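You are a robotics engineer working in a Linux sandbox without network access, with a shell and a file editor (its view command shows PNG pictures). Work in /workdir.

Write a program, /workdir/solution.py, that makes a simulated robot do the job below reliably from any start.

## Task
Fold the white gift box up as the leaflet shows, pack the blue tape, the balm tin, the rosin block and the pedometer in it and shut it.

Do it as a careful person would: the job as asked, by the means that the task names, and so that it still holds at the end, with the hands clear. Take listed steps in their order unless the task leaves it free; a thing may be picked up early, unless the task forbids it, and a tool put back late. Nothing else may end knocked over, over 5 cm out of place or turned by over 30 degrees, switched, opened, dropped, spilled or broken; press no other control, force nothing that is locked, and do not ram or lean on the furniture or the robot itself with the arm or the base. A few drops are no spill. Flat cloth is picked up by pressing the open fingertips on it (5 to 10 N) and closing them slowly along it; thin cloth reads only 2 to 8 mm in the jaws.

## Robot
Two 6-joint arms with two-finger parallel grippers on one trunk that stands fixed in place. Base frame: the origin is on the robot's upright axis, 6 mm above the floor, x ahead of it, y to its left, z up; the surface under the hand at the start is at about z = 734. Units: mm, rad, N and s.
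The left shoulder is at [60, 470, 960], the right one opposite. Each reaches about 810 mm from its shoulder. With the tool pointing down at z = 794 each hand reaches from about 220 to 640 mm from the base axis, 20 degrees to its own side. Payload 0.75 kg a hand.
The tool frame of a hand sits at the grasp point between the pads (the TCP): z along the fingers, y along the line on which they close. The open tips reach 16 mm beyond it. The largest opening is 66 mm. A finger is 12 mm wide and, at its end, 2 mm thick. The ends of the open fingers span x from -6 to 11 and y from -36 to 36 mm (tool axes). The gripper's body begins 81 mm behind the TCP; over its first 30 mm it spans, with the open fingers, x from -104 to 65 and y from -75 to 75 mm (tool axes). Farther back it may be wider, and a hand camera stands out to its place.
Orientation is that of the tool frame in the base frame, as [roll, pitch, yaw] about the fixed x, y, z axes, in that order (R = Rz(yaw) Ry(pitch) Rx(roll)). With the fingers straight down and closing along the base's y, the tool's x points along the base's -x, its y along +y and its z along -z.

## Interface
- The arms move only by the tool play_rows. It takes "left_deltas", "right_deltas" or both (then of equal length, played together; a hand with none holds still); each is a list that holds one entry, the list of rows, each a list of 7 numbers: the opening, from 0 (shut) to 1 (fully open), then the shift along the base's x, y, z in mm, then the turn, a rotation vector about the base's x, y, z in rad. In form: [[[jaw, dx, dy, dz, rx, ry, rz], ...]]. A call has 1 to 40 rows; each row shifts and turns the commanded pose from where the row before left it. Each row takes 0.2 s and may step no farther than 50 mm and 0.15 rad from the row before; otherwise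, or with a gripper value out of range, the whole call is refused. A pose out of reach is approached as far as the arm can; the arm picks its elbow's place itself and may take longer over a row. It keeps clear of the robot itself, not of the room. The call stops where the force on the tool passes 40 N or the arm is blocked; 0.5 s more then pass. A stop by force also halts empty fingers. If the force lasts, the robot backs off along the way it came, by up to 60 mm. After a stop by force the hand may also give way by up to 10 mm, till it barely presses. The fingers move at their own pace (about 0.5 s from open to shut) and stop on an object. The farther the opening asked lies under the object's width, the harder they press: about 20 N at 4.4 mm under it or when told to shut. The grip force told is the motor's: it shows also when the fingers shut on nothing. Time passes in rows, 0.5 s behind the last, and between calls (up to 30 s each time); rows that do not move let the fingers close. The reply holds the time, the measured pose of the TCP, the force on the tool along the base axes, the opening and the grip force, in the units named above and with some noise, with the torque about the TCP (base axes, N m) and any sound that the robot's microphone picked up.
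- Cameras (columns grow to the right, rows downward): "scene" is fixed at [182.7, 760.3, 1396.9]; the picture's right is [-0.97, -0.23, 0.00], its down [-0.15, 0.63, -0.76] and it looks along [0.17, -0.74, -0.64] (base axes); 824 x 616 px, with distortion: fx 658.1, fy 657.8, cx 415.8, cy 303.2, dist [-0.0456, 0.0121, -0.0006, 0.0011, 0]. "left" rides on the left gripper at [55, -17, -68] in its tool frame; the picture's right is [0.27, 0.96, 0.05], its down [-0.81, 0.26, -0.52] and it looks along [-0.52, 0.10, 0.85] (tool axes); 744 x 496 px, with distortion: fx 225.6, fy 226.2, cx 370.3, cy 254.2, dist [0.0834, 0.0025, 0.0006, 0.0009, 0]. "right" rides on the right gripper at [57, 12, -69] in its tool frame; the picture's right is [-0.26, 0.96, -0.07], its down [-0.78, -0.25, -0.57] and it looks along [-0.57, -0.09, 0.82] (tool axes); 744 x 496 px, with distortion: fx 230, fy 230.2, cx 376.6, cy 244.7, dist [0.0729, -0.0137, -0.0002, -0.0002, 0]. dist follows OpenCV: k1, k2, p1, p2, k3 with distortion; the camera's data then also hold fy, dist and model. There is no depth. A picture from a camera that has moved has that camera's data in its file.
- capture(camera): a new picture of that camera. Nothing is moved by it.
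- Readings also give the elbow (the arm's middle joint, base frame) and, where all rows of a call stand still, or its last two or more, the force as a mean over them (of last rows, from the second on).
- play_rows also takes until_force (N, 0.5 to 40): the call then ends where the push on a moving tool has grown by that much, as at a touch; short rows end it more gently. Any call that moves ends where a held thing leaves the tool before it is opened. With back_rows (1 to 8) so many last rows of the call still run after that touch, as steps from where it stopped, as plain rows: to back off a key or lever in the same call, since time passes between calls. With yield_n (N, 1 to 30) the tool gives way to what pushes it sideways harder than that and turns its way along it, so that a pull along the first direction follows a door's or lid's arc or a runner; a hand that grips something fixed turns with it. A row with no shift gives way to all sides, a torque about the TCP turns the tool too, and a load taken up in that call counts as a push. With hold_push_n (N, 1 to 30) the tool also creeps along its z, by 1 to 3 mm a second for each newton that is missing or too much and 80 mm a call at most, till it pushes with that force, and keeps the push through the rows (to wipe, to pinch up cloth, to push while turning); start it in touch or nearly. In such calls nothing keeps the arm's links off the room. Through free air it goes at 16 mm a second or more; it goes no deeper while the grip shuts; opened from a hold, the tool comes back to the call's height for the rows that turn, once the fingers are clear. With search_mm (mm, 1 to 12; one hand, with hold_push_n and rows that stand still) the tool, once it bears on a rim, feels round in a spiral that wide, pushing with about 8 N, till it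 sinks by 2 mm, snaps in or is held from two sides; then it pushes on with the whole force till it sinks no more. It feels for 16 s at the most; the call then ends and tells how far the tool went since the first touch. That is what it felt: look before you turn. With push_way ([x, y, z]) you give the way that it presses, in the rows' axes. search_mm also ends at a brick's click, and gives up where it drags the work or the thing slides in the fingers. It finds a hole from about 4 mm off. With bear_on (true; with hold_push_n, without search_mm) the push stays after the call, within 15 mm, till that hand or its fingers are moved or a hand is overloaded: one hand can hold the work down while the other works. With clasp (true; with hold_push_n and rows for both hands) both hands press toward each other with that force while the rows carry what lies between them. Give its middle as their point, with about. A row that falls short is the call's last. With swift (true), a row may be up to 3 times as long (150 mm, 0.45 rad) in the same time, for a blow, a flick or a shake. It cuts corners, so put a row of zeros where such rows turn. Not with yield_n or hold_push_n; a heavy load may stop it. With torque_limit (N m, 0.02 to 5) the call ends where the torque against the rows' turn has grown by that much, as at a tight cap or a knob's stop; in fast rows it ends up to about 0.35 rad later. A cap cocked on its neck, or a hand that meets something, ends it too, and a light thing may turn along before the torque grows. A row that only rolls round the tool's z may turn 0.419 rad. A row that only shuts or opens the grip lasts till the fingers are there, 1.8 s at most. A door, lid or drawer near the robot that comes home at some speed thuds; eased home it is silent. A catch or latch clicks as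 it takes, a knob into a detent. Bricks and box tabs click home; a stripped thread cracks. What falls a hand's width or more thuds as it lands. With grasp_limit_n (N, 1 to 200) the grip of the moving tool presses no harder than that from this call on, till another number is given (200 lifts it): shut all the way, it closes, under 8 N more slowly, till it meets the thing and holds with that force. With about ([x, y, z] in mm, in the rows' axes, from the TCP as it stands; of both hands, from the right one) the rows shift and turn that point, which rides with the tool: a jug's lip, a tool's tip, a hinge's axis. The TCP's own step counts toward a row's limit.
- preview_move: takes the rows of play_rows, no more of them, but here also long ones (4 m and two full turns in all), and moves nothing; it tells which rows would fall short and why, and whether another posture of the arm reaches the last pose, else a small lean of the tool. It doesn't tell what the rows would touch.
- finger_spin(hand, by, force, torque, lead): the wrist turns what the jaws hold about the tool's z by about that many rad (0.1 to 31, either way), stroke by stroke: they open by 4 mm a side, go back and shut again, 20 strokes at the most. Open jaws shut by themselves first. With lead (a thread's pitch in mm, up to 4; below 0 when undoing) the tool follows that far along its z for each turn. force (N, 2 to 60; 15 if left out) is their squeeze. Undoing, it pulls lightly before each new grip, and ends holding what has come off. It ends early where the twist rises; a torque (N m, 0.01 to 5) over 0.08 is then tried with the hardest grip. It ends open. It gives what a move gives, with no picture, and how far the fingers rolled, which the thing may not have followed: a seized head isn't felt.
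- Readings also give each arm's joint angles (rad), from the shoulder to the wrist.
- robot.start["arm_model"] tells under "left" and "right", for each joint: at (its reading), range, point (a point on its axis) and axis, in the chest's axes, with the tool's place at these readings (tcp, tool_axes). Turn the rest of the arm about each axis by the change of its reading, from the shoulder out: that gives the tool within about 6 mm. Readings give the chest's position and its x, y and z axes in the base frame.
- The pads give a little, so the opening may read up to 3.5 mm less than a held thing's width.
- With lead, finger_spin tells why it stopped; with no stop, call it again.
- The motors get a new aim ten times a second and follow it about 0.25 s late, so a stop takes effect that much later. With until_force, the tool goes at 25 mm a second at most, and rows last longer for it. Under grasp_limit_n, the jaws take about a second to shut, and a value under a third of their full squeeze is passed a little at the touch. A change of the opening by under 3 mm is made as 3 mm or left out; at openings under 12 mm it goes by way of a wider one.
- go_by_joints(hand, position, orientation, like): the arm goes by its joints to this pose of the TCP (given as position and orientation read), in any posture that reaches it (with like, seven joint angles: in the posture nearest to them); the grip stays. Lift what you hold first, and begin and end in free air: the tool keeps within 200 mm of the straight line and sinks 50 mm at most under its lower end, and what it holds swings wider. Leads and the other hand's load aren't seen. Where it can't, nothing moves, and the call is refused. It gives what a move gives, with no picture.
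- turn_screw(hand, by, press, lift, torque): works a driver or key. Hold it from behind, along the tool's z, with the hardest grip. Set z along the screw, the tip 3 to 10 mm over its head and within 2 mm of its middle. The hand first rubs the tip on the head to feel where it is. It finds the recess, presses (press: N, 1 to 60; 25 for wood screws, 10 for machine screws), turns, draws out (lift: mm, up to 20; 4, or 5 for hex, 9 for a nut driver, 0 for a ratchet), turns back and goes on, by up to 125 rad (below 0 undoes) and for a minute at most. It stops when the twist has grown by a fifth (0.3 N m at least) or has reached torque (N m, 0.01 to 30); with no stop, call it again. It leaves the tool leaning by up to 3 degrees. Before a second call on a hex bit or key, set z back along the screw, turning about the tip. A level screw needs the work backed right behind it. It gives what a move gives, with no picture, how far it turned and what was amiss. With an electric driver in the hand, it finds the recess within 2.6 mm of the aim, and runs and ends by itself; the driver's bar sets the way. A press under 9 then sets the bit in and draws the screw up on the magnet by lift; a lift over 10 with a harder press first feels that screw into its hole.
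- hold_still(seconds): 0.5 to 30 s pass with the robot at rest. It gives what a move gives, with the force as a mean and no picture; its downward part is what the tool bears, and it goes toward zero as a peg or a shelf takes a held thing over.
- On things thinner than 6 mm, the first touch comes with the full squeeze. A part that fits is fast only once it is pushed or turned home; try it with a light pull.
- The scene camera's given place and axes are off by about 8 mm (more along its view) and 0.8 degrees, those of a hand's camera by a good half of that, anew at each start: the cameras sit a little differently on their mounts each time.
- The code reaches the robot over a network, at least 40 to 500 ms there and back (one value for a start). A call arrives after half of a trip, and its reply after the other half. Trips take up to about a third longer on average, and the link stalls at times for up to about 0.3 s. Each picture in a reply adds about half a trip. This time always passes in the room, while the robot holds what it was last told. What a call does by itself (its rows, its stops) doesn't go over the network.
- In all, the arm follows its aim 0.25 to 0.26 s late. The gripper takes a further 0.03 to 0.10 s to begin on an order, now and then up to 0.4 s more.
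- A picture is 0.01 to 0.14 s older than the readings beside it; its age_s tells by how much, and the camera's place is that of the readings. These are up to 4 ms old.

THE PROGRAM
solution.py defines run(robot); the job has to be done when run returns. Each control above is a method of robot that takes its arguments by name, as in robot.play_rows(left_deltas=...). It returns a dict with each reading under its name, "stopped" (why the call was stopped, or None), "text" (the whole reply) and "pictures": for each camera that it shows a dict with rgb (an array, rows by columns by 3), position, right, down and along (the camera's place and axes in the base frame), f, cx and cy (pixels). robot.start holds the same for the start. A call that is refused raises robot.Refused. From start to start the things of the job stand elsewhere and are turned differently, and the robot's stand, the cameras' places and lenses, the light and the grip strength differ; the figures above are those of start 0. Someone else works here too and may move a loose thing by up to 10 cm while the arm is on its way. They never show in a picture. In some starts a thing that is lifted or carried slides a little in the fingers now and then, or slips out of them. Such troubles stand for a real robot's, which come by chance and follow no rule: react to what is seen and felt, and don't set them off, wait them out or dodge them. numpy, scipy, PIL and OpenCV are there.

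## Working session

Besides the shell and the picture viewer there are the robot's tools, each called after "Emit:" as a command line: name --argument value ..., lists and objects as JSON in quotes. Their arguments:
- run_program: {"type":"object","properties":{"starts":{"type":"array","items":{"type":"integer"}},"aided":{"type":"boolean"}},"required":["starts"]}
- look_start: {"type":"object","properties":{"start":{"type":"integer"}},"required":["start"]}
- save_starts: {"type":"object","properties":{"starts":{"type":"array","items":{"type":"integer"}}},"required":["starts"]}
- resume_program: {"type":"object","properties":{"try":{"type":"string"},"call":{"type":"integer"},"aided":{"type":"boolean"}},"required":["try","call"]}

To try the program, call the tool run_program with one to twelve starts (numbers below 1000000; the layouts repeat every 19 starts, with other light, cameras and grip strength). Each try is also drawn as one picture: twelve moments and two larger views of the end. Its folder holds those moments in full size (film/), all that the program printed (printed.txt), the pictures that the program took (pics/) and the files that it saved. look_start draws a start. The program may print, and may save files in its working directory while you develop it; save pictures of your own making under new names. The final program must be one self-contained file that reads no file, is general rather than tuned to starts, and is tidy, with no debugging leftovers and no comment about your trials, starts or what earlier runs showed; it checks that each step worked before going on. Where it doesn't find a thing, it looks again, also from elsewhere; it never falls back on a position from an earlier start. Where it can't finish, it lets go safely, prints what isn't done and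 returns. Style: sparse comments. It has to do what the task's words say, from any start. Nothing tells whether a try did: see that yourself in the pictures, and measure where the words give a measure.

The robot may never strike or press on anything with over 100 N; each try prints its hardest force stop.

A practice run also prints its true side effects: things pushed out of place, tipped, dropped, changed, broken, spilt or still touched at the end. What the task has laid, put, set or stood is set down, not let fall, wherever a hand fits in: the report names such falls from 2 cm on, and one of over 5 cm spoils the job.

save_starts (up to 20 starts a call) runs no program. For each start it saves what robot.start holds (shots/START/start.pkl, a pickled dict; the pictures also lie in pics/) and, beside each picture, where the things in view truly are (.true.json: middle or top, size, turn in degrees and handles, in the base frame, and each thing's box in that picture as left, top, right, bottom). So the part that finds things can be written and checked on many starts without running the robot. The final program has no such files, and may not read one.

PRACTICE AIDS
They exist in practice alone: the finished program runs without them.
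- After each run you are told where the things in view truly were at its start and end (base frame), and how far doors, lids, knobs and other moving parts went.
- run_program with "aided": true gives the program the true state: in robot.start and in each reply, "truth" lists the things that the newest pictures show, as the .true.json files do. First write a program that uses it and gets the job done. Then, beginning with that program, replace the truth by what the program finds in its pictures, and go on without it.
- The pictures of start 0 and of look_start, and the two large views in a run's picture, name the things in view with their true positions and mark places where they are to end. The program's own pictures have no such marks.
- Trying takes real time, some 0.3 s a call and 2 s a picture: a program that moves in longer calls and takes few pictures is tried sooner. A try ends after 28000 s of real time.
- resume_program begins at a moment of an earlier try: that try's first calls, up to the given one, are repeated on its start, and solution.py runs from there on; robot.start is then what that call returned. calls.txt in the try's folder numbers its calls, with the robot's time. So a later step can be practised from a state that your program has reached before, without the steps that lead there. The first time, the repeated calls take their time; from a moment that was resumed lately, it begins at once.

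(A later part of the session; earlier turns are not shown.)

```bash
cd /workdir && cat src/60_folds.py
```

```text
# ---------------------------------------------------------------- folding

WALL = 48.1


def edge(r, angle):
    """Where the outer face of a folded panel is at r from its crease, as x and z of the crease's frame."""
    return (rot(Y * rad(angle)) @ (-r, 0, -CARD / 2))[::2]


def pad(C, x, z, jaw, out, spin, tilt, along=0):
    """The outer finger's tip at a point of a crease's frame, leaning out and tilted along the crease."""
    p = vec(x, along, z)
    return C @ turn(p, Y, -out) @ turn(p, X, -tilt) @ tool(p + X * jaw / 2, spin), abs(jaw)


def onward(start, angles):
    return [start] + [angle for angle in angles if angle > start + 4]


def sign(name):
    return 1 if "right" in name else -1


class Folder(Observer):
    """The strokes that fold the card. Each gives options for the working hand and for the one that holds the box.

    A crease springs back to about 0.6 of the angle it was bent to, so panels are bent far past their place."""

    attempt = 0

    def holds(self, arm, spots, goals=(), **later):
        def path(spot, spin, lean):
            stops = [standing(arm, apply(T, (*spot, CARD / 2)), spin, lean) for T in (self.box.place, *goals)]
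            return [above(stops[0], 60), *stops]

        card = np.vstack([self.box.balls(), self.box.folded(**later).balls()])
        return options(arm, path, spots, SPINS, LEANS, cost=lambda spot, spin, lean: (spin / 900) ** 2,
                       avoid=card[card[:, 2] > self.ground + 25], upright=0.5)

    def hover(self, option):
        other = self.other(option.arm)
        if not other.busy and clearance(option.balls, self.body(other)) < 35:
            self.park(other)
        self.goto(option.arm, *option.path()[0])
        option.arm.busy = True

    def hold(self, option, force):
        arm = option.arm
        self.hover(option)
        if not self.other(arm).busy:
            self.glance(self.other(arm))
        stop = option.path()[1]
        self.near(arm, stop[0], 10)
        self.work(arm, stop, (*stop, -Z * force))

    def stroke(self, option, holder=None):
        arm = option.arm
        if holder:
            self.hold(holder, 19)
        self.hover(option)
        self.glance(arm)
        self.perform(option)
        if self.other(arm).busy:
            self.leave(self.other(arm))

    def perform(self, option, path=None):
        """Play an option's path. Where that fails, the hand goes back the way it came."""
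        arm, path = option.arm, path or option.path()
        try:
            self.near(arm, path[1][0], 8)
            for acts, part in groupby(path[1:], callable):
                for act in part if acts else [partial(self.work, arm, *part, step=option.step)]:
                    act()
        except Failed:
            stops = [stop[:2] for stop in path if not callable(stop)]
            reached = np.argmin([np.dot(gap(arm.at, T), (1, 50)) + i / 2 for i, (T, _) in enumerate(stops)])
            self.work(arm, *stops[:max(reached, 1)][::-1], step=6)
            raise
        self.release(arm)

    def drag(self, goal):
        """Slide the open card by pressing on it with both hands, or with one where the other does not reach."""
        spots = [(0, -160), (-40, -110), (40, -110)] if self.box.angles["front"] < 4 else [(0, -30), (0, 0)]
        try:
            pair = self.choose(self.holds(self.left, [(0, 160), (0, 220), (0, 280)], goals=[goal]),
                               self.holds(self.right, spots, goals=[goal]), limit=2)
        except Failed:
            pair = self.choose([o for arm in self.arms for o in self.holds(arm, [(0, -50), (0, -20)], goals=[goal])])
            self.park(self.other(pair[0].arm))
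        paths, count = {}, int(max(gap(o.stops[1][0], o.stops[2][0])[0] for o in pair) / 5) + 2
        for option in pair:
            self.hold(option, 9)
            _, (A, _), (B, _) = option.path()
            way = unit(B[:3, 3] - A[:3, 3])
            B, force = shift(*way * 7) @ B, way * 4 - Z * 9
            paths[option.arm] = option.arm.line([(blend(A, B, t), 0, force) for t in np.linspace(0, 1, count)], 8)
        self.play(paths, False)
        for arm in paths:
            self.work(arm, arm.target)
            self.leave(arm)
        self.box.place = goal

    def pinches(self, arm, grips, motion, jaw, **traits):
        """Options that pinch an upright edge and slide the thing it belongs to."""
        def path(grip, spin, lean):
            T = grip @ pose(rot(Y * rad(lean)) @ rot(Z * rad(spin)))
            return [above((T, jaw), 50), (T, jaw), partial(self.grip, arm, 0), (T, 0), (motion @ T, 0),
                    partial(self.grip, arm, jaw), above((motion @ T, jaw), 55)]

        return options(arm, path, grips, (0, 180), (0, -20, 20), step=6, **traits)

    def carry(self, goal):
        """Slide the box by its double front wall, or by its near side where that is out of reach."""
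        def by(grip, cost):
            return [option for arm in self.arms[::-1] for option in self.pinches(
                arm, [self.box.place @ grip], goal @ inv(self.box.place), 36, cost=lambda *_: cost)]

        self.stroke(*self.choose(by(tool((0, -83, 28)), 0) + by(tool((-81.5, -20, 28), 90), 1)))
        self.box.place = goal

    def start_side(self, arm, name):
        """Pin a flat side and lift the rest of the blank by its far edge."""
        other = "left side" if name == "right side" else "right side"
        flat = other == "right side"

        def path(spin, tilt):
            C = self.box.crease(name) @ pose(rot(Z * np.pi))
            x, z = edge(WALL, self.box.angles[other]) + (-163, CARD / 2)
            inward, start = C[:3, 0], deg(np.arctan2(z, -x))
            below = z if flat else 0.8 * z
            down = pad(C, x - 4, z - below - CARD / 2 * flat, OPEN, 6, spin, tilt)
            arc = [pad(C, *edge(np.hypot(x, z), start + t) - (0, below), 58, 6, spin, tilt)[0]
                   for t in (0, 1, 3, 6, 10, 15, 20, 26, 34, 41, 30, 20)]
            off = shift(*inward * -8) @ arc[-1], OPEN
            return [above(down, 60), down, (*down, -Z * 4 * flat),
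                    partial(self.work, arm, (arc[0], 30, inward * 5 - Z * 3 * flat), step=30,
                            grasp_limit_n=5 + 3 * self.attempt),
                    partial(self.grip, arm, 30), *[(T, 30, inward * 5 + Z * 2) for T in arc[1:]],
                    partial(self.work, arm, off, grasp_limit_n=200), above(off, 40)]

        tilts = (0, -15, 15, -25, 25) if self.box.angles[other] > 8 else (0,)
        return options(arm, path, (90, -90), tilts, step=3, upright=2), self.holds(self.other(arm), [(sign(name) * 89, 0)])

    def side_options(self, arm, name, path):
        spots = product((0, -20 * sign(name)), (-20 * sign(name), -40 * sign(name)))
        return options(arm, path, (90, -90), (0, -15, -30, -40), (0, -25), step=3), self.holds(self.other(arm), spots)

    def fold_side(self, arm, name):
        def path(*posture):
            C, start = self.box.crease(name), self.box.angles[name]

            def at(t, off=0):
                if t > 90:
                    return pad(C, *edge(WALL - 10, t), 50, 0, *posture)
                (x, z), out = edge(WALL, t), np.interp(t, (60, 90), (12, 0))
                below = min(z + 1 + 6 * np.sin(rad(posture[1])), 10)
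                return pad(C, x + below * np.tan(rad(out)) - off, z - below, 50, out, *posture)

            fold = [(*at(t), C[:3, 0] * 6 * max(np.sin(rad(t)), t < 90) + Z * 3.6 * np.cos(rad(t)))
                    for t in onward(start, (25, 35, 45, 60, 75, 90, 105, 120, 135, 145, 152, 160))]
            return [above(at(start, 6), 60), at(start, 6), *fold, partial(self.dwell, 10),
                    *map(at, (140, 120, 100, 80, 70)), above(at(70), 45)]

        return self.side_options(arm, name, path)

    def straighten_side(self, arm, name):
        def path(*posture):
            C = self.box.crease(name)
            start, end = (pad(C, edge(WALL, t)[0], 34, 40, 0, *posture) for t in (self.box.angles[name] - 15, 96))
            return [above(start, 40), start, (*end, C[:3, 0] * (3 + 2 * self.attempt)), partial(self.dwell, 5),
                    start, above(start, 40)]

        return self.side_options(arm, name, path)

    def fold_ear(self, arm, name):
        s, f = sign(name), -1 if "front" in name else 1

        def path(spin, tilt, early):
            def at(t):
                cos, sin = np.cos(rad(t)), np.sin(rad(t))
                p = s * (82.5 + 1.5 * cos - 48 * sin), f * (83 + 48 * cos + 7 * sin), 11
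                lean = s * np.interp(t, (80, 145), (4, -15)), f * tilt * np.interp(t, (-10, 60), (early, 1))
                return self.box.place @ tool(p, spin, lean) @ shift(0, 18 * s * np.sign(spin), 0), 36

            fold = [at(t) for t in onward(self.box.angles[name] - 18, (-10, 0, *range(15, 136, 15), 145))]
            return [above(fold[0], 55), *fold, partial(self.dwell, 5), *map(at, (120, 95, 70, 60)), above(at(60), 60)]

        return (options(arm, path, (90, -90), (17, 25, 35), (0, 1), upright=0,
                        cost=lambda spin, tilt, early: ((tilt - 25) / 30) ** 2),
                self.holds(self.other(arm), [(0, 0), (0, -f * 20), (0, -f * 40)]))

    def on_side(self, grip, spin, lean, tipped=0, jaw=0):
        """The fingers at a point of a side wall, with the box tipped over its front crease."""
        return self.box.place @ tool(apply(turn(crease("front")[:3, 3], X, tipped), grip), spin, (0, lean)), jaw

    def start_front(self, arm, name):
        """Pin the flat front wall, and tip the box up over that crease by one of its sides."""
        def path(grip, spin, lean):
            def at(part, jaw=0):
                return self.on_side(grip, spin, np.interp(part, (0, 1), lean), part * (45 + 5 * self.attempt), jaw)

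            return [above(at(0, 30), 50), at(0, 30), partial(self.pinch, arm),
                    *[(*at(part), Z * 2) for part in (0.1, 0.25, 0.5, 0.75, 1)], partial(self.dwell, 3),
                    at(0.75), at(0.55), partial(self.leave, self.other(arm), 70),
                    at(0.25), at(0), partial(self.grip, arm, 30), above(at(0, 30), 50)]

        return (options(arm, path, [(82.5, 20, 25), (82.5, 50, 25)], (90, -90), product((20, 0), (-15, 0)), step=6,
                        upright=0, cost=lambda grip, spin, lean: (35 - np.ptp(lean)) / 100),
                self.holds(self.other(arm), [(0, -103)]))

    def roll_front(self, arm, name):
        """Raise the front wall, bend it over between the fingers, and squeeze until its tabs click."""
        def path(*posture):
            C, start = self.box.crease("front"), self.box.angles["front"] - 8
            inward = C[:3, 0]

            def at(x, z, out, jaw):
                return pad(C, x, z, -jaw, out, *posture)

            def rock():
                clicks = self.clicks
                for out in (-5, 4) * 5:
                    if self.clicks < clicks + 2:
                        self.work(arm, (*at(3.5, 9, out, 0), inward * -8))

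            under = at(*edge(112, start), 45, 0)
            up = [(*at(*edge(88, t), 45, 0), inward * 3) for t in onward(start, (40, 55, 70, 90))]
            over = [(*at(*stop), inward * 3 - Z * force) for *stop, force in (
                (15, 85, 42, 46, 2), (33, 72, 38, 58, 4), (39, 54, 27, 56, 5), (38, 38, 14, 50, 6),
                (33, 24, 6, 41, 6), (28, 14, 0, 31, 4), (26, 6, -5, 31, 2))]
            return [above(under, 60), under, *up, *over, partial(self.grip, arm, 0), rock, at(3.5, 9, 0, 0),
                    partial(self.grip, arm, 30), (at(3.5, 77, 0, 0)[0], 30)]

        return (options(arm, path, (90, -90), (0, -12, 12, -24, 24), upright=1.4),
                self.holds(self.other(arm), [(0, 0), (0, 30), (0, 60)]))

    def raise_lid(self, arm, name):
        """Tip the box forward by a side so that the other hand gets under the lid, then hold it while the lid goes up."""
        def lift(out, *posture):
            C, top = self.box.crease("back"), 120 + 8 * self.attempt

            def at(t, r=228):
                lid = self.box.folded(back=min(t, 90), lid=max(t - 90, 0)).frame("lid")
                return pad(C, *apply(inv(C) @ lid, (0, 86.6 + r, -2.5))[::2], 0, out, *posture)

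            return [above(at(3, 270), 60), at(3, 270), *map(at, np.linspace(3.5, top, 10)),
                    partial(self.dwell, 10), *map(at, (105, 90, 75, 60, 45)), at(45, 275), above(at(45, 275), 60)]

        def tip(y, spin, lean, tipped=tuple, flat=tuple):
            def at(t, jaw=0):
                return self.on_side((-81.5, y, 14), spin, lean - t, t, jaw)

            other = self.other(arm)
            return [above(at(0, 30), 55), at(0, 30), partial(self.pinch, other), *map(at, (8, 16, 24 + 4 * self.attempt)),
                    tipped, at(12), (*at(0), -Z * 7), flat, at(0), partial(self.grip, other, 30), above(at(0, 30), 55)]

        return (options(self.other(arm), tip, (-20, 0), (90, -90), (-5, -15, -25), step=6, upright=0.5,
                        avoid=self.box.folded(back=90, lid=30).balls(["lid", "left wing", "flap"])),
                options(arm, lift, (35, 45), (90, -90), (0, -15, 15), step=8))

    def tip_and_lift(self, tip, lift):
        self.hover(lift)
        self.hover(tip)
        self.glance(tip.arm)
        stops = lift.path()
        self.perform(tip, tip.path(partial(self.move, lift.arm, *stops[1:3]), partial(self.perform, lift, stops[1:])))

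    def bend(self, arm, name):
        """Pinch a wing or the flap and turn it about its crease, with the fingers slanted along the crease."""
        flap = name == "flap"
        top = 121 if flap else 153 + 4 * self.attempt

        def path(spin, slant):
            back = self.box.angles["back"]

            def at(t, jaw=0, out=0):
                box = self.box.folded(back=np.interp(t, (0.6 * top, top), (back, 16)) if flap else back)
                T = pose(np.c_[-X, Z, Y], (-26, 0 if flap else -34 * sign(name), 0))
                T = T @ pose(rot(Y * rad(-slant)) @ rot(Z * rad(spin))) @ shift(0, 0, -out)
                return box.crease(name) @ turn(vec(0, 0, 0), Y, t) @ T, jaw

            start = self.box.angles[name]
            return [at(start, 36, 55), at(start, 36), partial(self.pinch, arm), *map(at, np.linspace(start, top, 11)),
                    partial(self.pinch, arm), partial(self.dwell, 7), *map(at, np.linspace(top, 0.62 * top, 4)),
                    partial(self.grip, arm, 20), at(0.62 * top, 20, 55)]

        slants = (90, 75, 105, 60, 120) if flap else [90 - sign(name) * s for s in (62, 57)]
        return (options(arm, path, (0, 180), slants, step=3, upright=0),
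                self.holds(self.other(arm), [(0, 0), (0, -30)]))

    def pinch(self, arm):
        self.grip(arm, 0)
        if arm.width < 0.8:
            raise Failed("the fingers shut on nothing")

    def on_lid(self, back, lid, r, spin, tilt, off=0):
        lean = np.interp(back + lid, (40, 90, 150, 180), (70, 50, 25, 10))
        off += CARD / 2 + 6 * abs(np.sin(rad(180 - back - lid - lean)))
        p = apply(Box(np.eye(4)).folded(back=back, lid=lid).frame("lid"), (0, 134.4 + r, -off))
        return self.box.place @ tool(p, spin, (tilt, lean)), 0

    def astride_lid(self, lid, spin, tilt, lean=35):
        """One finger on the lid, and the other behind the back wall, where it keeps the box from sliding."""
        p = (inv(self.box.place) @ self.on_lid(90, lid, 45, spin, tilt)[0])[:3, 3]
        jaw = (86 - p[1]) / np.cos(rad(35))
        return self.box.place @ tool(p, spin, (tilt, lean)) @ shift(0, jaw / 2 * np.cos(rad(spin)), 0), jaw

    def at_front(self, y, z, spin, tilt, lean):
        return self.box.place @ tool((0, y, z), spin, (tilt, -lean)), 0

    def on_flap(self, lid, flap, *posture):
        p = apply(Box(np.eye(4)).folded(back=90, lid=lid, flap=flap).frame("flap"), (0, 322.5, -CARD))
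        return self.at_front(*p[1:], *posture)

    def closings(self):
        def lower(*posture):
            back, lid = self.box.angles["back"], self.box.angles["lid"]
            way = [(back + 10, lid, 150), (60, 15, 130), (75, 20, 90), (85, 25, 50), (90, 35, 45), (90, 50, 45)]
            way = way * int(lid < 30) + [(90, 64, 45)]
            return [*[self.on_lid(back, lid, way[0][2], *posture, off) for off in (50, 25)],
                    *[(*self.on_lid(*stop, *posture), -Z * 4 * (stop[1] > 30)) for stop in way],
                    *[(*self.astride_lid(64, *posture, lean), -Z * 4) for lean in (14, 24, 35)]]

        def tuck(*posture):
            wait = self.at_front(-99, 42, *posture)
            return [above(wait, 40), wait, self.at_front(-89.5, 42, *posture), self.at_front(-108, 42, *posture),
                    self.at_front(-108, 116, *posture), self.on_flap(64, 35, *posture), self.on_flap(79, 104, *posture)]

        def tilted(spin, tilt, lean=48):
            return (tilt / 60) ** 2 + abs(lean - 48) / 25

        return (options(self.left, lower, (0, 180), (0, -15, 15, -30), cost=tilted, upright=0),
                options(self.right, tuck, (0, 180), (0, -15, 15, -30), (40, 48, 56), cost=tilted, upright=0))

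    def close_lid(self, lower, tuck):
        """The left hand pushes the lid down while the right one stops the box, then tucks the flap in."""
        def press(lid, *force):
            return *self.astride_lid(lid, *lower.path.args), -vec(0, *force)

        def push(lid, flap):
            return *self.on_flap(lid, flap, *tuck.path.args), vec(0, 6, -1) * (flap > 80)

        left, right = self.arms
        self.hover(tuck)
        self.glance(right)
        stops = tuck.path()
        self.near(right, stops[1][0])
        self.work(right, stops[2])
        self.hover(lower)
        self.work(left, *lower.path()[1:], step=5)
        tips = apply(inv(self.box.place) @ left.at, np.outer((-0.5, 0.5), Y * left.width))
        _, y, z = tips[tips[:, 1].argmin()] - (0, 86.6, WALL)
        lid = deg(np.arctan2(-y, z)) + 2
        self.work(right, *stops[3:5], push(lid, 30), step=8)
        self.work(right, *[push(lid, flap) for flap in (55, 73, 92, 114)])
        for lid in np.linspace(lid, 79, 4)[1:]:
            self.play({left: left.line([press(lid, 3, 4)], 1), right: right.line([push(lid, 114)], 3)}, False)
        self.work(right, self.at_front(-100, 72, *tuck.path.args))
        self.work(left, press(90, 0, 13))
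        self.dwell(15)
        self.leave(right, 40)
        self.leave(left, 80)
```

```bash
cd /workdir && cat src/00_head.py src/10_arm.py
```

```text
"""Fold a flat mailer box, pack four goods in it and shut it, with two soft arms."""
import re
from collections import namedtuple
from contextlib import contextmanager, suppress
from functools import partial
from itertools import groupby, product

import cv2
import numpy as np
from scipy import ndimage
from scipy.spatial import cKDTree
from scipy.spatial.distance import cdist
from scipy.spatial.transform import Rotation

X, Y, Z = np.eye(3)
HANDS = ("left", "right")
rad, deg = np.radians, np.degrees


class Failed(Exception):
    """A step could not be done."""


# ---------------------------------------------------------------- geometry

def vec(*v):
    return np.array(v, float)


def norm(v):
    return np.linalg.norm(v, axis=-1)


def unit(v):
    v = np.asarray(v, float)
    return v / np.maximum(norm(v), 1e-9)[..., None]


def rot(w):
    return cv2.Rodrigues(np.asarray(w, float))[0]


def rotvec(R):
    return Rotation.from_matrix(R).as_rotvec()


def pose(R=np.eye(3), p=(0, 0, 0)):
    T = np.eye(4)
    T[:3, :3], T[:3, 3] = R, p
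    return T


def shift(*p):
    return pose(p=p)


def twist(x):
    return pose(rot(x[:3]), x[3:6])


def untwist(T):
    return np.r_[rotvec(T[:3, :3]), T[:3, 3]]


def inv(T):
    return pose(T[:3, :3].T, -T[:3, :3].T @ T[:3, 3])


def apply(T, P):
    """Move points by one pose, or each by its own."""
    if T.ndim == 3:
        return np.einsum("nij,nj->ni", T[:, :3, :3], P) + T[:, :3, 3]
    return np.asarray(P, float) @ T[:3, :3].T + T[:3, 3]


def turn(point, axis, degrees):
    R = rot(np.asarray(axis, float) * rad(degrees))
    return pose(R, point - R @ point)


def level(x, y, z, yaw):
    return pose(rot(Z * yaw), (x, y, z))


def heading(T):
    return np.arctan2(T[1, 0], T[0, 0])


def blend(A, B, t):
    R = rot(rotvec(B[:3, :3] @ A[:3, :3].T) * t) @ A[:3, :3]
    return pose(R, A[:3, 3] + (B[:3, 3] - A[:3, 3]) * t)


def gap(A, B):
    return norm(B[:3, 3] - A[:3, 3]), norm(rotvec(B[:3, :3] @ A[:3, :3].T))


def tool(p, spin=0, lean=(0, 0)):
    """Fingertips at p, pointing down. The jaws close along y turned by spin degrees;
    the hand's body leans toward +x and +y by the two lean angles."""
    return pose(rot(rad([-lean[1], lean[0], 0])) @ rot(Z * rad(spin)) @ rot(Y * np.pi), p)


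# ---------------------------------------------------------------- arms

UPPER, FORE, HAND, BEND = 305.85, 300.0, 215.74, 0.19595
TIP = 16.0
OPEN = 66.0
FREE = np.zeros(6)
DEAD_BAND = vec(3, 19, 7, 2.5, 6, 4) * 1e-3
STIFFNESS = vec(300, 265, 227, 78, 37, 30)
SAG = vec(0, -3.4, -2.6, -3, -3, 0) * 1e-3


def lowest_corner(T):
    return np.r_[np.tanh(T[2, :2] * -8) * (6, 2), 0]


class Arm:
    """Kinematics, calibration and friction model of one arm. Poses are those of the fingertips."""

    busy = False

    def __init__(self, name, start):
        model = start["arm_model"][name]
        self.name = name
        self.side = 1 if name == "left" else -1
        self.shoulder = np.add(model["point"][1], start["chest position"])
        self.limits = np.array(model["range"])[[0, 1, 3, 4, 5, 6]] + [0.07, -0.07]
        self.limits[2], self.limits[4, 0] = (0.42, 2.62), 0.16
        self.offset = np.zeros(6)
        self.read(start)
        self.bracket = inv(self.fk(self.q)) @ camera_pose(start["pictures"][name])
        self.mount = np.zeros(6)
        self.jaw = self.width
        # How each joint lags its aim: by a dead band, by sag under weight, and by a drifting rest.
        self.servo = np.r_[DEAD_BAND, SAG, np.zeros(6)]
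        self.servo_cov = np.diag(np.r_[0.2 * DEAD_BAND, SAG * [0, 0.15, 0.4, 1, 1, 0], np.zeros(6)] ** 2)
        self.lose_aim()

    def read(self, reply):
        R = Rotation.from_euler("xyz", reply[self.name + "_orientation"]).as_matrix()
        self.q = self.ik(pose(R, reply[self.name + "_position"]) @ shift(0, 0, TIP))
        self.width = reply[self.name + "_width"]

    def lose_aim(self):
        self.goal, self.way, self.force, self.synced = self.q, np.zeros(6), FREE, False
        self.aim = self.fk(self.q + self.lag_terms(self.q) @ self.servo)

    def chain(self, q):
        A = rot(Z * q[0])
        elbow = self.shoulder + A @ rot(Y * (q[1] + BEND))[:, 2] * UPPER
        B = A @ rot(Y * (q[1] + q[2]))
        wrist = elbow + B[:, 2] * FORE
        C = B @ rot(Z * q[3])
        R = C @ rot(Y * q[4]) @ rot(Z * q[5])
        axes = np.array([Z, A[:, 1], A[:, 1], B[:, 2], C[:, 1], R[:, 2]])
        points = np.array([self.shoulder, self.shoulder, elbow, wrist, wrist, wrist])
        return pose(R, wrist + R[:, 2] * HAND), axes, points

    def fk(self, q):
        return self.chain(q)[0]

    def ik(self, T):
        w = T[:3, 3] - T[:3, 2] * HAND - self.shoulder
        d = min(norm(w), UPPER + FORE - 1e-3)
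        waist, slope = np.arctan2(w[1], w[0]), np.arccos(w[2] / norm(w))
        upper = slope - np.arccos((UPPER ** 2 + d * d - FORE ** 2) / (2 * UPPER * d)) - BEND
        fore = slope + np.arccos((FORE ** 2 + d * d - UPPER ** 2) / (2 * FORE * d))
        M = (rot(Z * waist) @ rot(Y * fore)).T @ T[:3, :3]
        return vec(waist, upper, fore - upper, np.arctan2(M[1, 2], M[0, 2]),
                   np.arccos(np.clip(M[2, 2], -1, 1)), np.arctan2(M[2, 1], -M[2, 0]))

    def joints(self, T):
        return self.ik(T) - self.offset

    def margin(self, q):
        return min((q - self.limits[:, 0]).min(), (self.limits[:, 1] - q).min())

    @property
    def rest(self):
        return tool((330, 300 * self.side, 1020), -30 * self.side)

    @property
    def gaze(self):
        """The middle of the camera's free view, between the fingertips and the picture's top, in tool-like axes."""
        _, y, z = inv(self.bracket)[:3, 3]
        return self.bracket @ pose(rot(X * (0.78 - np.arctan2(y, z)) / 2) @ rot(Z * -np.pi / 2))

    @property
    def at(self):
        return self.fk(self.q + self.offset)

    @property
    def target(self):
        return self.fk(self.goal + self.offset)

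    def lag_terms(self, q):
        T, axes, points = self.chain(q)
        weights = ((2, 7.8, (points[1] + 2 * points[2]) / 3), (3, 7.4, 0.4 * points[2] + 0.6 * points[3]),
                   (6, 7.0, apply(T, (-20, 0, -121))))
        load = sum((np.arange(6) < joints) * (axes * np.cross(middle - points, -Z * weight)).sum(1) / 1000
                   for joints, weight, middle in weights)
        return np.hstack([np.diag(self.way), np.diag(load), np.eye(6)])

    def strain(self, q, force):
        """How far the joints' goals lie beyond q when the fingertips exert this force and torque (N mm)."""
        T, axes, points = self.chain(q)
        return (np.c_[np.cross(axes, T[:3, 3] - points), axes] / 1000 / STIFFNESS[:, None]) @ force

    @property
    def push(self):
        """The force at the fingertips, from how far the joints are held back."""
        held = self.goal + self.strain(self.goal, self.force) - self.q
        return np.linalg.lstsq(self.strain(self.q, np.eye(6, 3)), held, rcond=None)[0]

    def learn_lag(self, moved):
        self.servo_cov[12:, 12:] += np.eye(6) * (0.0004 + 0.001 * min(moved, 0.5)) ** 2
        sliding = abs(self.way) > 0.99
        H = self.lag_terms(self.q)[sliding]
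        miss = (self.ik(self.aim) - self.q)[sliding] - H @ self.servo
        S = H @ self.servo_cov @ H.T + np.eye(len(H)) * 0.0025 ** 2
        gain = self.servo_cov @ H.T @ np.linalg.inv(S)
        self.servo += gain @ miss
        self.servo_cov -= gain @ H @ self.servo_cov

    def aims(self, q, force):
        """Aims that bring the joints to q; where a joint reverses, its dead band is taken up first."""
        old, new, before = self.goal + self.strain(self.goal, self.force), q + self.strain(q, force), self.way
        self.way = np.clip(before + (new - old) / 0.0004, -1, 1)
        reverses = (abs(self.way - before) * DEAD_BAND).max() > 0.009
        steps = [old, new] if reverses and abs(new - old).max() < 0.05 else [new]
        self.goal, self.force = q, force
        return [self.fk(s + self.lag_terms(s) @ self.servo) for s in steps]

    def row(self, T, jaw):
        A, B = self.aim @ shift(0, 0, -TIP), T @ shift(0, 0, -TIP)
        self.aim, self.jaw = T, jaw
        return np.r_[np.clip(jaw / OPEN, 0, 1), B[:3, 3] - A[:3, 3], rotvec(B[:3, :3] @ A[:3, :3].T)].tolist()

    def line(self, stops, step):
        """Samples along straight lines through stops: a pose, or with it a jaw and a force to exert."""
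        last, samples = (self.target, self.jaw, self.force), []
        for stop in stops:
            stop = stop if isinstance(stop, tuple) else (stop,)
            stop += (None, last[1], FREE)[len(stop):]
            stop = stop[0], stop[1], np.r_[stop[2], FREE][:6]
            mm, angle = gap(last[0], stop[0])
            n = int(max(mm / step, angle / min(0.1, step * 0.02), abs(stop[1] - last[1]) / step / 2,
                        norm((stop[2] - last[2])[:3]) / 4, 0.01) + 0.999)
            samples += [(self.joints(blend(last[0], stop[0], t)), last[1] + (stop[1] - last[1]) * t,
                         last[2] + (stop[2] - last[2]) * t) for t in np.arange(1, n + 1) / n]
            last = stop
        return samples

    def sweep(self, ways, jaw):
        samples = []
        for a, b in zip([self.goal] + ways, ways):
            n = int(max(abs(b - a).max() / 0.11, gap(self.fk(a), self.fk(b))[0] / 28) + 0.99)
            samples += [a + (b - a) * t for t in np.arange(1, n + 1) / max(n, 1)]
        samples = [self.goal] + samples + [ways[-1]]
        samples[-2] = 0.3 * samples[max(-3, -len(samples))] + 0.7 * ways[-1]
        return [(q, jaw, FREE) for q in samples[1:]]


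class Rig:
    """Plays joint paths on the robot."""

    def __init__(self, robot):
        self.robot, self.clicks = robot, 0
        self.left, self.right = self.arms = [Arm(name, robot.start) for name in HANDS]

    def play(self, paths, free=True, **options):
        for arm, path in paths.items():
            if min(arm.margin(q) for q, *_ in path) < min(0, arm.margin(arm.goal)) - 0.02:
                raise Failed(f"a pose is out of the {arm.name} arm's reach")
        began = {arm: arm.goal for arm in paths}
        ahead, last = [], {arm: arm.aim for arm in paths}
        for i in range(max(map(len, paths.values())) + 1):
            now = {arm: path[min(i, len(path) - 1)] for arm, path in paths.items()}
            aims = {arm: arm.aims(*now[arm][::2]) for arm in paths}
            for k in range(-max(map(len, aims.values())), 0):
                last = {arm: a[k] if len(a) >= -k else last[arm] for arm, a in aims.items()}
                ahead.append({arm: (last[arm], now[arm][1]) for arm in paths})
        while ahead:
            ahead = self.send(self.in_short_steps(ahead), options)
        for arm in paths:
            if free and arm.synced:
                arm.learn_lag(abs(arm.goal - began[arm]).max())

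    def move(self, arm, *stops, step=12, free=True, **options):
        self.play({arm: arm.line(stops, step)}, free, **options)

    def work(self, arm, *stops, step=3, **options):
        self.move(arm, *stops, step=step, free=False, **options)

    def swing(self, arm, ways, jaw):
        self.play({arm: arm.sweep(ways, jaw)}, arm.synced)
        if not arm.synced:
            self.sync(arm)

    def settle(self, arm, within=1.5):
        goal = arm.goal
        for _ in range(3):
            if gap(arm.at, arm.target)[0] < within:
                break
            arm.goal = np.where(abs(goal - arm.q) > 0.0015, arm.q, goal)
            self.play({arm: [(goal, arm.jaw, arm.force)]})

    def grip(self, arm, jaw, **options):
        """Shut the jaws at rest; open them with a slight rise, which keeps the robot's aim where it is."""
        q = arm.joints(shift(0, 0, 0.8) @ arm.target) if jaw > arm.jaw else arm.goal
        self.play({arm: [(arm.goal + (q - arm.goal) * t, jaw, arm.force) for t in (0.4, 0.7, 1)]}, False, **options)

    def sync(self, arm):
        self.anchor(arm)
        if arm.synced:
            arm.goal, arm.way = arm.q, np.zeros(6)

    def send(self, aims, options):
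        """Play aims and give back those still to do: card that snaps through in the jaws ends a call early."""
        rows = {arm.name + "_deltas": [[arm.row(*aim[arm]) for aim in aims[:40]]] for arm in aims[0]}
        reply = self.robot.play_rows(**rows, **options)
        for arm in self.arms:
            arm.read(reply)
        self.clicks += reply["text"].count("click")
        snapped = re.search(r"row (\d+) \((\w+) hand\): the held thing left", reply["text"])
        if snapped:
            rest = [{**{arm: (arm.aim, arm.jaw) for arm in self.arms}, **aim} for aim in aims[int(snapped[1]) - 1:]]
            for arm in self.arms:
                arm.aim, arm.synced = arm.fk(arm.q), False
            self.anchor(self.arms[HANDS.index(snapped[2])])
            return [{a: (blend(a.aim, T, t), jaw) for a, (T, jaw) in rest[0].items()} for t in (0.4, 0.7)] + rest
        if reply["stopped"]:
            for arm in self.arms:
                arm.lose_aim()
            raise Failed(f"a move was cut short ({reply['stopped']})")
        for arm in self.arms:
            if f"{arm.name} hand out of reach" in reply["text"]:
                arm.aim, arm.synced = arm.fk(arm.q + arm.lag_terms(arm.q) @ arm.servo), False
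        return aims[40:]

    def anchor(self, arm):
        """Rows are relative, so give the robot one absolute aim. It refuses close to the other hand."""
        T = arm.aim @ shift(0, 0, -TIP)
        angles = Rotation.from_matrix(T[:3, :3]).as_euler("xyz")
        try:
            arm.read(self.robot.go_by_joints(hand=arm.name, position=T[:3, 3].tolist(), orientation=angles.tolist()))
            arm.synced = True
        except self.robot.Refused:
            arm.synced = False

    def in_short_steps(self, aims):
        steps, last = [], {arm: arm.aim for arm in self.arms}
        for aim in aims:
            n = int(max((gap(last[arm], T) / vec(42, 0.145)).max() for arm, (T, _) in aim.items())) + 1
            steps += [{arm: (blend(last[arm], T, (i + 1) / n), jaw) for arm, (T, jaw) in aim.items()} for i in range(n)]
            last = {arm: T for arm, (T, _) in aim.items()}
        return steps

    def dwell(self, seconds):
        self.robot.hold_still(seconds=seconds)
```

```bash
cd /workdir && cat src/43_goods.py src/45_room.py src/50_eyes.py
```

```text
# ---------------------------------------------------------------- the goods

class Good:
    """A thing to pack: the range of its hue, and the half sizes, corner radius and heights of its coloured part."""

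    def __init__(self, name, hues, half, radius, heights, width):
        self.name, self.hues, self.half, self.radius, self.heights = name, hues, vec(*half), radius, heights
        self.width, self.round = width, radius > 10
        self.place, self.packed = None, False

    def outlines(self, view):
        hue, saturation, light = cv2.split(cv2.cvtColor(view.colour, cv2.COLOR_RGB2HSV))
        low, high = self.hues
        for least in (0.22, 0.4, 0.65):
            mask = ((hue - low) % 360 < high - low) & (saturation > least) & (saturation * light > 24)
            mask = cv2.morphologyEx(mask.astype(np.uint8), cv2.MORPH_CLOSE, np.ones((3, 3)))
            for contour in cv2.findContours(mask, cv2.RETR_LIST, cv2.CHAIN_APPROX_NONE)[0]:
                hull = cv2.convexHull(contour)[:, 0]
                if cv2.contourArea(contour, True) < -100 and (hull > 0).all() and (hull + 1 < mask.shape[::-1]).all():
                    yield np.vstack([np.linspace(a, b, int(norm(b - a) / 2) + 1, endpoint=False)
                                     for a, b in zip(hull, np.roll(hull, 1, 0))])

    def find(self, view, z):
        """The place on the plane at height z where a patch of its colour has its outline, or None."""
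        fits = [(1.4, None)]
        for outline in self.outlines(view):
            rays = view.rays(outline)
            if rays[:, 2].max() > -0.45:
                continue
            P = np.array([view.eye + rays * (z + h - view.eye[2]) / rays[:, 2:] for h in self.heights])
            middle = shift(*P.mean((0, 1))[:2], z)

            def miss(x):
                return outside(apply(inv(middle @ level(*x[:2], 0, x[2])), P), self.half, self.radius).min(0) - x[3]

            for yaw in (0,) if self.round else (-1, 0, 1):
                x, r, _ = solve(miss, vec(0, 0, yaw, 0), vec(20, 20, 2, 0.3), 1.5, 8)
                fits.append((abs(r).mean() + abs(x[3]) / 3, middle @ level(*x[:2], 0, x[2])))
        return min(fits, key=lambda fit: fit[0])[1]

    def distance(self, P):
        return outside(apply(inv(self.place), P), self.half, self.radius) - (self.width / 2 - self.half[0])


def all_goods():
    return [Good("rosin block", (-5, 45), (22.5, 27.5), 1, (0, 10, 20), 45),
            Good("balm tin", (95, 165), (21.5, 21.5), 21.5, (20,), 49),
            Good("blue tape", (195, 240), (22.5, 22.5), 22.5, (0, 10, 20), 45),
            Good("pedometer", (250, 305), (20, 27), 4, (0, 9, 18), 40)]


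# ---------------------------------------------------------------- planning

# Balls (x, y, z, radius) that cover a hand and one finger, measured from the fingertips.
PALM = np.array([(x, y, -104, 17) for x in (-14, 14) for y in (-62, -31, 0, 31, 62)] + [
    (56, 0, -98, 20), (-86, 0, -133, 29), (-50, 0, -128, 24), (0, 0, -140, 36), (0, 0, -180, 34), (0, 0, -216, 40)], float)
FINGER = np.array([(0, 2, -7, 6), (0, 5, -19, 9), (-9, 7, -34, 9), (9, 7, -34, 9), (-15, 11, -52, 12),
                   (15, 11, -52, 12), (-19, 15, -74, 15), (19, 15, -74, 15)], float)


def balls(arm, q, jaw):
    T, _, points = arm.chain(q + arm.offset)
    finger = FINGER + (0, jaw / 2, 0, 0)
    hand = np.vstack([finger, finger * (1, -1, 1, 1), PALM])
    forearm = [np.r_[points[3] + (points[2] - points[3]) * t, 36] for t in (0.2, 0.4, 0.6, 0.8)]
    return np.vstack([np.c_[apply(T, hand[:, :3]), hand[:, 3]], forearm])


def clearance(A, B):
    return (cdist(A[:, :3], B[:, :3]) - A[:, 3:] - B[:, 3]).min() if len(B) else 999.0


def tight(room, wanted):
    """A cost that is 0 with the wanted room, 1 with none, and steep beyond."""
    return max(0, 1 - room / wanted) ** 2


def sum_below(terms, limit):
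    total = 0
    for term in terms:
        total += term
        if total >= limit:
            break
    return total


def above(stop, height):
    return shift(0, 0, height) @ stop[0], stop[1]


class Option:
    """One way for an arm to do a stroke. path() gives its (pose, jaw, force) stops, and actions between them."""

    def __init__(self, arm, path, cost, step=4, avoid=(), upright=1.0, smooth=True):
        self.arm, self.path, self.step, self.avoid = arm, path, step, avoid
        self.stops = [stop for stop in path() if not callable(stop)]
        self.q = np.array([arm.joints(stop[0]) for stop in self.stops])
        margin, turns = arm.margin(self.q), abs(np.diff(self.q, axis=0)).max(initial=0)
        self.cost = cost + tight(margin, 0.16) + 200 * max(0, -margin) + 4 * smooth * max(0, turns - 0.7) ** 2
        self.cost += max(0, abs(self.q[:, 3]).max() - 1.3) + upright * np.mean([1 + s[0][2, 2] for s in self.stops])


def options(arm, path, *choices, cost=lambda *choice: 0, **traits):
    return [Option(arm, partial(path, *choice), cost(*choice), **traits) for choice in product(*choices)]


class Planner(Rig):
    """Chooses postures and free paths that keep clear of the robot, the room and the box."""

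    def __init__(self, robot):
        super().__init__(robot)
        self.box, self.ground, self.things = None, 750.0, np.zeros((0, 4))

    def other(self, arm):
        return self.arms[arm is self.left]

    def body(self, arm):
        return balls(arm, arm.q, arm.width)

    def room(self, B):
        trunk = np.maximum(B[:, 0] - TRUNK_X, B[:, 2] - TRUNK_Z) - B[:, 3]
        table = (B[:, 2] - B[:, 3] - self.ground)[B[:, 3] > 15]
        bases = np.array([np.r_[arm.shoulder - Z * 90, 135] for arm in self.arms])
        return min(trunk.min(), table.min() + 8, clearance(B, self.things), clearance(B, bases))

    def rate(self, options, keep=30):
        """The best of the options, with the cost of nearness to the room added."""
        best = sorted(options, key=lambda o: o.cost)[:2 * keep]
        for option in best:
            option.balls = np.vstack([balls(option.arm, q, stop[1]) for q, stop in zip(option.q, option.stops)])
            option.cost += 2 * tight(self.room(option.balls), 16)
            option.cost += tight(clearance(option.balls[option.balls[:, 3] > 8], option.avoid), 16)
        return sorted(best, key=lambda o: o.cost)[:keep]

    def choose(self, *lists, limit=4):
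        choice, cost = self.weigh(*lists)
        if cost > limit:
            raise Failed("there is no room for the hands")
        return choice

    def route(self, arm, T, jaw):
        """Joint waypoints to T through free air, or None."""
        q, other = arm.joints(T), self.body(self.other(arm))
        card = self.box.balls() if self.box else np.zeros((0, 4))

        def room(q):
            B = balls(arm, q, max(jaw, arm.jaw))
            return min(self.room(B), clearance(B, other), clearance(B, card), B[0, 2] - self.ground, 20)

        def over(T, height, back):
            away = unit((arm.shoulder - T[:3, 3]) * (0.3, 1, 0)) * back
            q = arm.joints(shift(*away[:2], max(0, self.ground + height - T[2, 3])) @ T)
            return np.clip(q, *arm.limits.T)

        if clearance(balls(arm, q, jaw), other) < 0:
            return None
        needed, best = min(room(arm.goal), room(q)) - 3, (-np.inf, None)
        for back, height in product((0, 50, 110, 170), (0, 70, 110, 160, 220, 290)):
            ways = [arm.goal, over(arm.target, height, back), over(T, height, back), q]
            free = min(room(a + (b - a) * t) for a, b in zip(ways, ways[1:])
                       for t in np.linspace(0, 1, int((abs(b - a) * (25, 25, 20, 8, 10, 5)).max()) + 2))
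            best = max(best, (free, ways[1:]), key=lambda b: b[0])
            if free >= needed:
                break
        return best[1] if best[0] >= min(needed, 2) else None

    def goto(self, arm, T, jaw):
        other = self.other(arm)
        ways = self.route(arm, T, jaw)
        if not other.busy and (not ways or clearance(balls(arm, ways[-1], jaw), self.body(other)) < 25):
            self.swing(other, self.route(other, other.rest, other.jaw) or [other.goal], other.jaw)
            ways = self.route(arm, T, jaw)
        if not ways:
            raise Failed(f"the {arm.name} hand has no free way")
        self.swing(arm, ways, jaw)

    def weigh(self, *lists):
        """The best option of one list, or the best pair from two lists for the two arms, and its cost."""
        cost, choice = np.inf, None
        for some in sorted(product(*map(self.rate, lists)), key=lambda some: sum(o.cost for o in some)):
            total = sum(o.cost for o in some)
            if total >= cost:
                break
            total += tight(clearance(some[0].balls, some[1].balls), 16) if len(some) > 1 else 0
            if total < cost:
                cost, choice = total, some
        return choice, cost

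    def near(self, arm, T, short=0):
        """Go straight toward T in free air, and stop that short of it."""
        self.move(arm, blend(T, arm.target, short / max(gap(T, arm.target)[0], short, 1)))
        self.settle(arm)

    def leave(self, arm, height=60):
        self.work(arm, shift(0, 0, height) @ arm.target, step=12)
        self.release(arm)

    def release(self, arm):
        arm.busy = False
        self.sync(arm)

    def park(self, arm):
        self.goto(arm, arm.rest, OPEN)

    def let_go(self):
        """Set down what a hand carries, and lift both hands clear."""
        for arm in self.arms:
            if arm.busy:
                if arm.jaw == 0 and arm.width > 15:
                    with suppress(Failed, self.robot.Refused):
                        self.work(arm, shift(0, 0, self.ground + 11 - arm.at[2, 3]) @ arm.at)
                with suppress(Failed, self.robot.Refused):
                    self.work(arm, (arm.at, arm.width + 12 * (arm.width > 1)), grasp_limit_n=200)
                    self.work(arm, shift(0, 0, max(5, self.ground + 75 - arm.at[2, 3])) @ arm.at, step=8)
                self.release(arm)

    @contextmanager
    def trial(self):
        try:
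            yield
        except (Failed, self.robot.Refused):
            self.let_go()


# ---------------------------------------------------------------- looking

SPINS = (0, -45, 45, -90, 90, -135, 135)
LEANS = [(0, 0), *product((20, 35, 50), (0, -50, 50))]


def leaning(arm, p, spin, lean, swing):
    """Fingertips at p, with the hand leaning toward its shoulder, or by the swing to one side of it."""
    x, y, _ = arm.shoulder - p
    return level(*p, np.arctan2(y, x) + rad(swing)) @ tool((0, 0, 0), 180 + spin - swing, (lean, 0))


def standing(arm, p, spin, lean):
    T = leaning(arm, p, spin, *lean)
    return T @ shift(*-lowest_corner(T)), 0


class Observer(Planner):
    """Calibrates the robot on the flat blank and keeps track of the box, the tray and the goods."""

    def __init__(self, robot):
        super().__init__(robot)
        self.survey, self.table, self.goods = Survey(self), None, all_goods()
        self.rng = np.random.default_rng(0)

    def picture(self, arm=None):
        name = arm.name if arm else "scene"
        return View(self.robot.capture(camera=name)["pictures"][name], arm)

    def look(self, arm):
        return self.survey.calibrated(self.picture(arm))

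    def adopt_survey(self):
        self.box, self.ground = Box(self.survey.box), self.survey.z - CARD / 2

    def overviews(self, arm, x=340):
        for y, spin in ((120, 30), (300, -30)):
            self.goto(arm, tool((x, y * arm.side, 1020), spin * arm.side), OPEN)
            yield self.picture(arm)

    def find_blank(self):
        def views():
            yield self.picture()
            yield self.picture(self.left)
            for arm in self.arms:
                yield from self.overviews(arm)
                yield self.picture()

        self.survey.forget()
        for view in views():
            camera = self.survey.camera(view.arm)
            guess = search_blank(view, camera, self.survey.z, rad(np.arange(-180, 180, 4)))
            if found := fit_blank(view, inv(camera) @ guess):
                self.survey.new_place(camera @ found[0])
                self.survey.add(view, *found)
                return self.adopt_survey()
        raise Failed("the flat box was not found")

    def sight_blank(self, view):
        camera, box = self.survey.camera(view.arm), self.survey.box
        found = fit_blank(view, inv(camera) @ box)
        if not found:
            guess = search_blank(view, camera, self.survey.z, heading(box) + rad(np.arange(-30, 31, 3)), box[:2, 3])
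            found = fit_blank(view, inv(camera) @ guess)
        if found:
            self.survey.add(view, *found)
            self.adopt_survey()
        return bool(found)

    def viewpoints(self, arm, count):
        """Varied postures from which the hand's camera sees much of the blank."""
        rng, postures = self.rng, []
        for _ in range(3000):
            p = apply(self.survey.box, rng.uniform((-90, -260, 60), (50, 200, 170)))
            T = tool(p, rng.uniform(-180, 180), rng.uniform(-32, 32, 2))
            q, body = arm.joints(T), apply(T, (-20, 0, -110))
            rays = unit(apply(inv(T @ arm.bracket) @ self.survey.box, BLANK[0][::8]))
            seen = (abs(rays[:, 0]) < 1.3 * rays[:, 2]) & (abs(rays[:, 1] / rays[:, 2] + 0.45) < 0.5)
            if (arm.margin(q) > 0.12 and abs(q[3]) < 1.3 and seen.mean() > 0.45
                    and apply(inv(self.survey.box), body)[0] < 90 and self.room(balls(arm, q, OPEN)) > 35):
                postures.append(q)
        if len(postures) < count:
            raise Failed(f"the flat box is out of the {arm.name} hand's sight")
        postures = np.array(postures)
        chosen = [postures[norm(postures - np.median(postures, 0)).argmin()]]
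        while len(chosen) < count:
            chosen.append(postures[norm((postures[:, None] - chosen) * [3, 3, 2, 2, 1.5, 0.8]).min(1).argmax()])
        return [arm.fk(q + arm.offset) for q in chosen[:1] + sorted(chosen[1:], key=lambda q: q[5])]

    def touch(self, arm):
        """Lower the shut fingertips until they rest on the blank, which tells how long the fingers are."""
        def path(x, y, spin, lean):
            stop = standing(arm, apply(self.box.place, (x, y, CARD / 2)), spin, lean)
            return [above(stop, 70), stop]

        option, = self.choose(options(arm, path, (0, -40), (0, -50, 50, -110, 110, -160), (0,), LEANS))
        hover, (T, _) = option.stops
        self.goto(arm, *hover)
        self.near(arm, T, 18)
        reached = [np.inf, arm.at[2, 3]]
        for height in np.arange(12, -29, -4):
            q = arm.q
            self.work(arm, shift(0, 0, height) @ T, step=2)
            reached.append(arm.at[2, 3])
            if reached[-3] - reached[-1] < 2.5:
                self.survey.touches[arm] = q
                self.survey.adjust()
                self.adopt_survey()
                return self.leave(arm, 90)
        raise Failed("the fingertips did not meet the card")

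    def survey_from(self, arm, count):
        views = []
        self.park(self.other(arm))
        for _ in range(3):
            for T in self.viewpoints(arm, count):
                self.goto(arm, T, OPEN)
                if self.sight_blank(view := self.picture(arm)):
                    views.append(view)
                if len(views) == count:
                    return views
        raise Failed(f"the {arm.name} hand's camera does not find the flat box")

    def calibrate_arms(self):
        """Start afresh if the sightings disagree, as they do when the blank is moved meanwhile."""
        for _ in range(3):
            with self.trial():
                views = self.survey_from(self.left, 5) + self.survey_from(self.right, 6) + self.survey_from(self.left, 2)
                for arm in self.arms:
                    self.touch(arm)
                if self.survey.sound:
                    return views
            self.find_blank()
        raise Failed("the cameras and joints could not be calibrated")

    def map_table(self):
        views = self.calibrate_arms()
        for x in (340, 410, 290):
            views += [view for arm in self.arms for view in self.overviews(arm, x)]
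            self.table = Table(map(self.survey.calibrated, views), self.box.place, self.right.shoulder)
            self.things, self.tray = self.table.leaflet, self.table.tray
            if self.tray is not None:
                return
        raise Failed("the tray was not found")

    def watch(self, arm, place, distance, leans, spin=0, again=0):
        """Point the hand's camera at a place from a distance, turned another way each time it looks again."""
        def path(spin, lean):
            T = pose(rot(rad([-lean[1], lean[0], 0])) @ place[:3, :3], place[:3, 3]) @ tool((0, 0, 0), spin)
            return [(T @ shift(0, 0, -distance - 20 * again) @ inv(arm.gaze), OPEN)]

        spin += (0, 150, -60, -150)[again] * arm.side
        option, = self.choose(options(arm, path, spin + vec(0, -20, 20, -45, 45), leans, upright=0,
                                      cost=lambda turned, lean: ((turned - spin) / 70) ** 2 + norm(vec(*lean) - leans[0]) / 80))
        self.goto(arm, *option.stops[0])

    def observe(self, names=()):
        """See where the box is and how far the named creases are folded."""
        for again in range(3):
            place = self.box.place
            with suppress(Failed):
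                self.watch(self.right, place @ shift(0, 20, 20), 340, [*product((-18, -5), (-35, -25, -45))], 0, again)
                self.watch(self.left, place @ shift(0, 70, 50), 320, [*product((15, 0), (22, 10, 34))], 180, again)
            if box := Tracker([self.look(arm) for arm in self.arms], self.table, self.box, names).search():
                hidden = {"left front ear": 90, "right front ear": 90} if box.angles["inner"] > 70 else {}
                self.box = box.folded(**hidden)
                return
        raise Failed("the box was lost from sight")

    def glance(self, arm):
        """Follow a small shift of the box."""
        if not (box := Tracker([self.look(arm)], self.table, self.box).follow()):
            raise Failed("the box has moved")
        self.box = box

    def views_of(self, place):
        for again in range(4):
            with suppress(Failed):
                self.watch(self.right, place, 290, [*product((-10, 0, -25), (0, -15, -30))], 0, again)
                yield self.look(self.right)

    def find_tray(self):
        views = []
        for view in self.views_of(self.tray):
            views.append(view)
            if (tray := self.table.find_tray(views, self.tray)) is not None:
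                self.tray = tray
                return
        raise Failed("the tray was not found")

    def find_goods(self, goods, *places):
        for place in places:
            for view in self.views_of(place):
                for good in goods:
                    good.place = good.find(view, self.ground + TRAY_FLOOR)
                goods = [good for good in goods if good.place is None]
                if not goods:
                    return
        raise Failed(f"the {goods[0].name} was not found")
```

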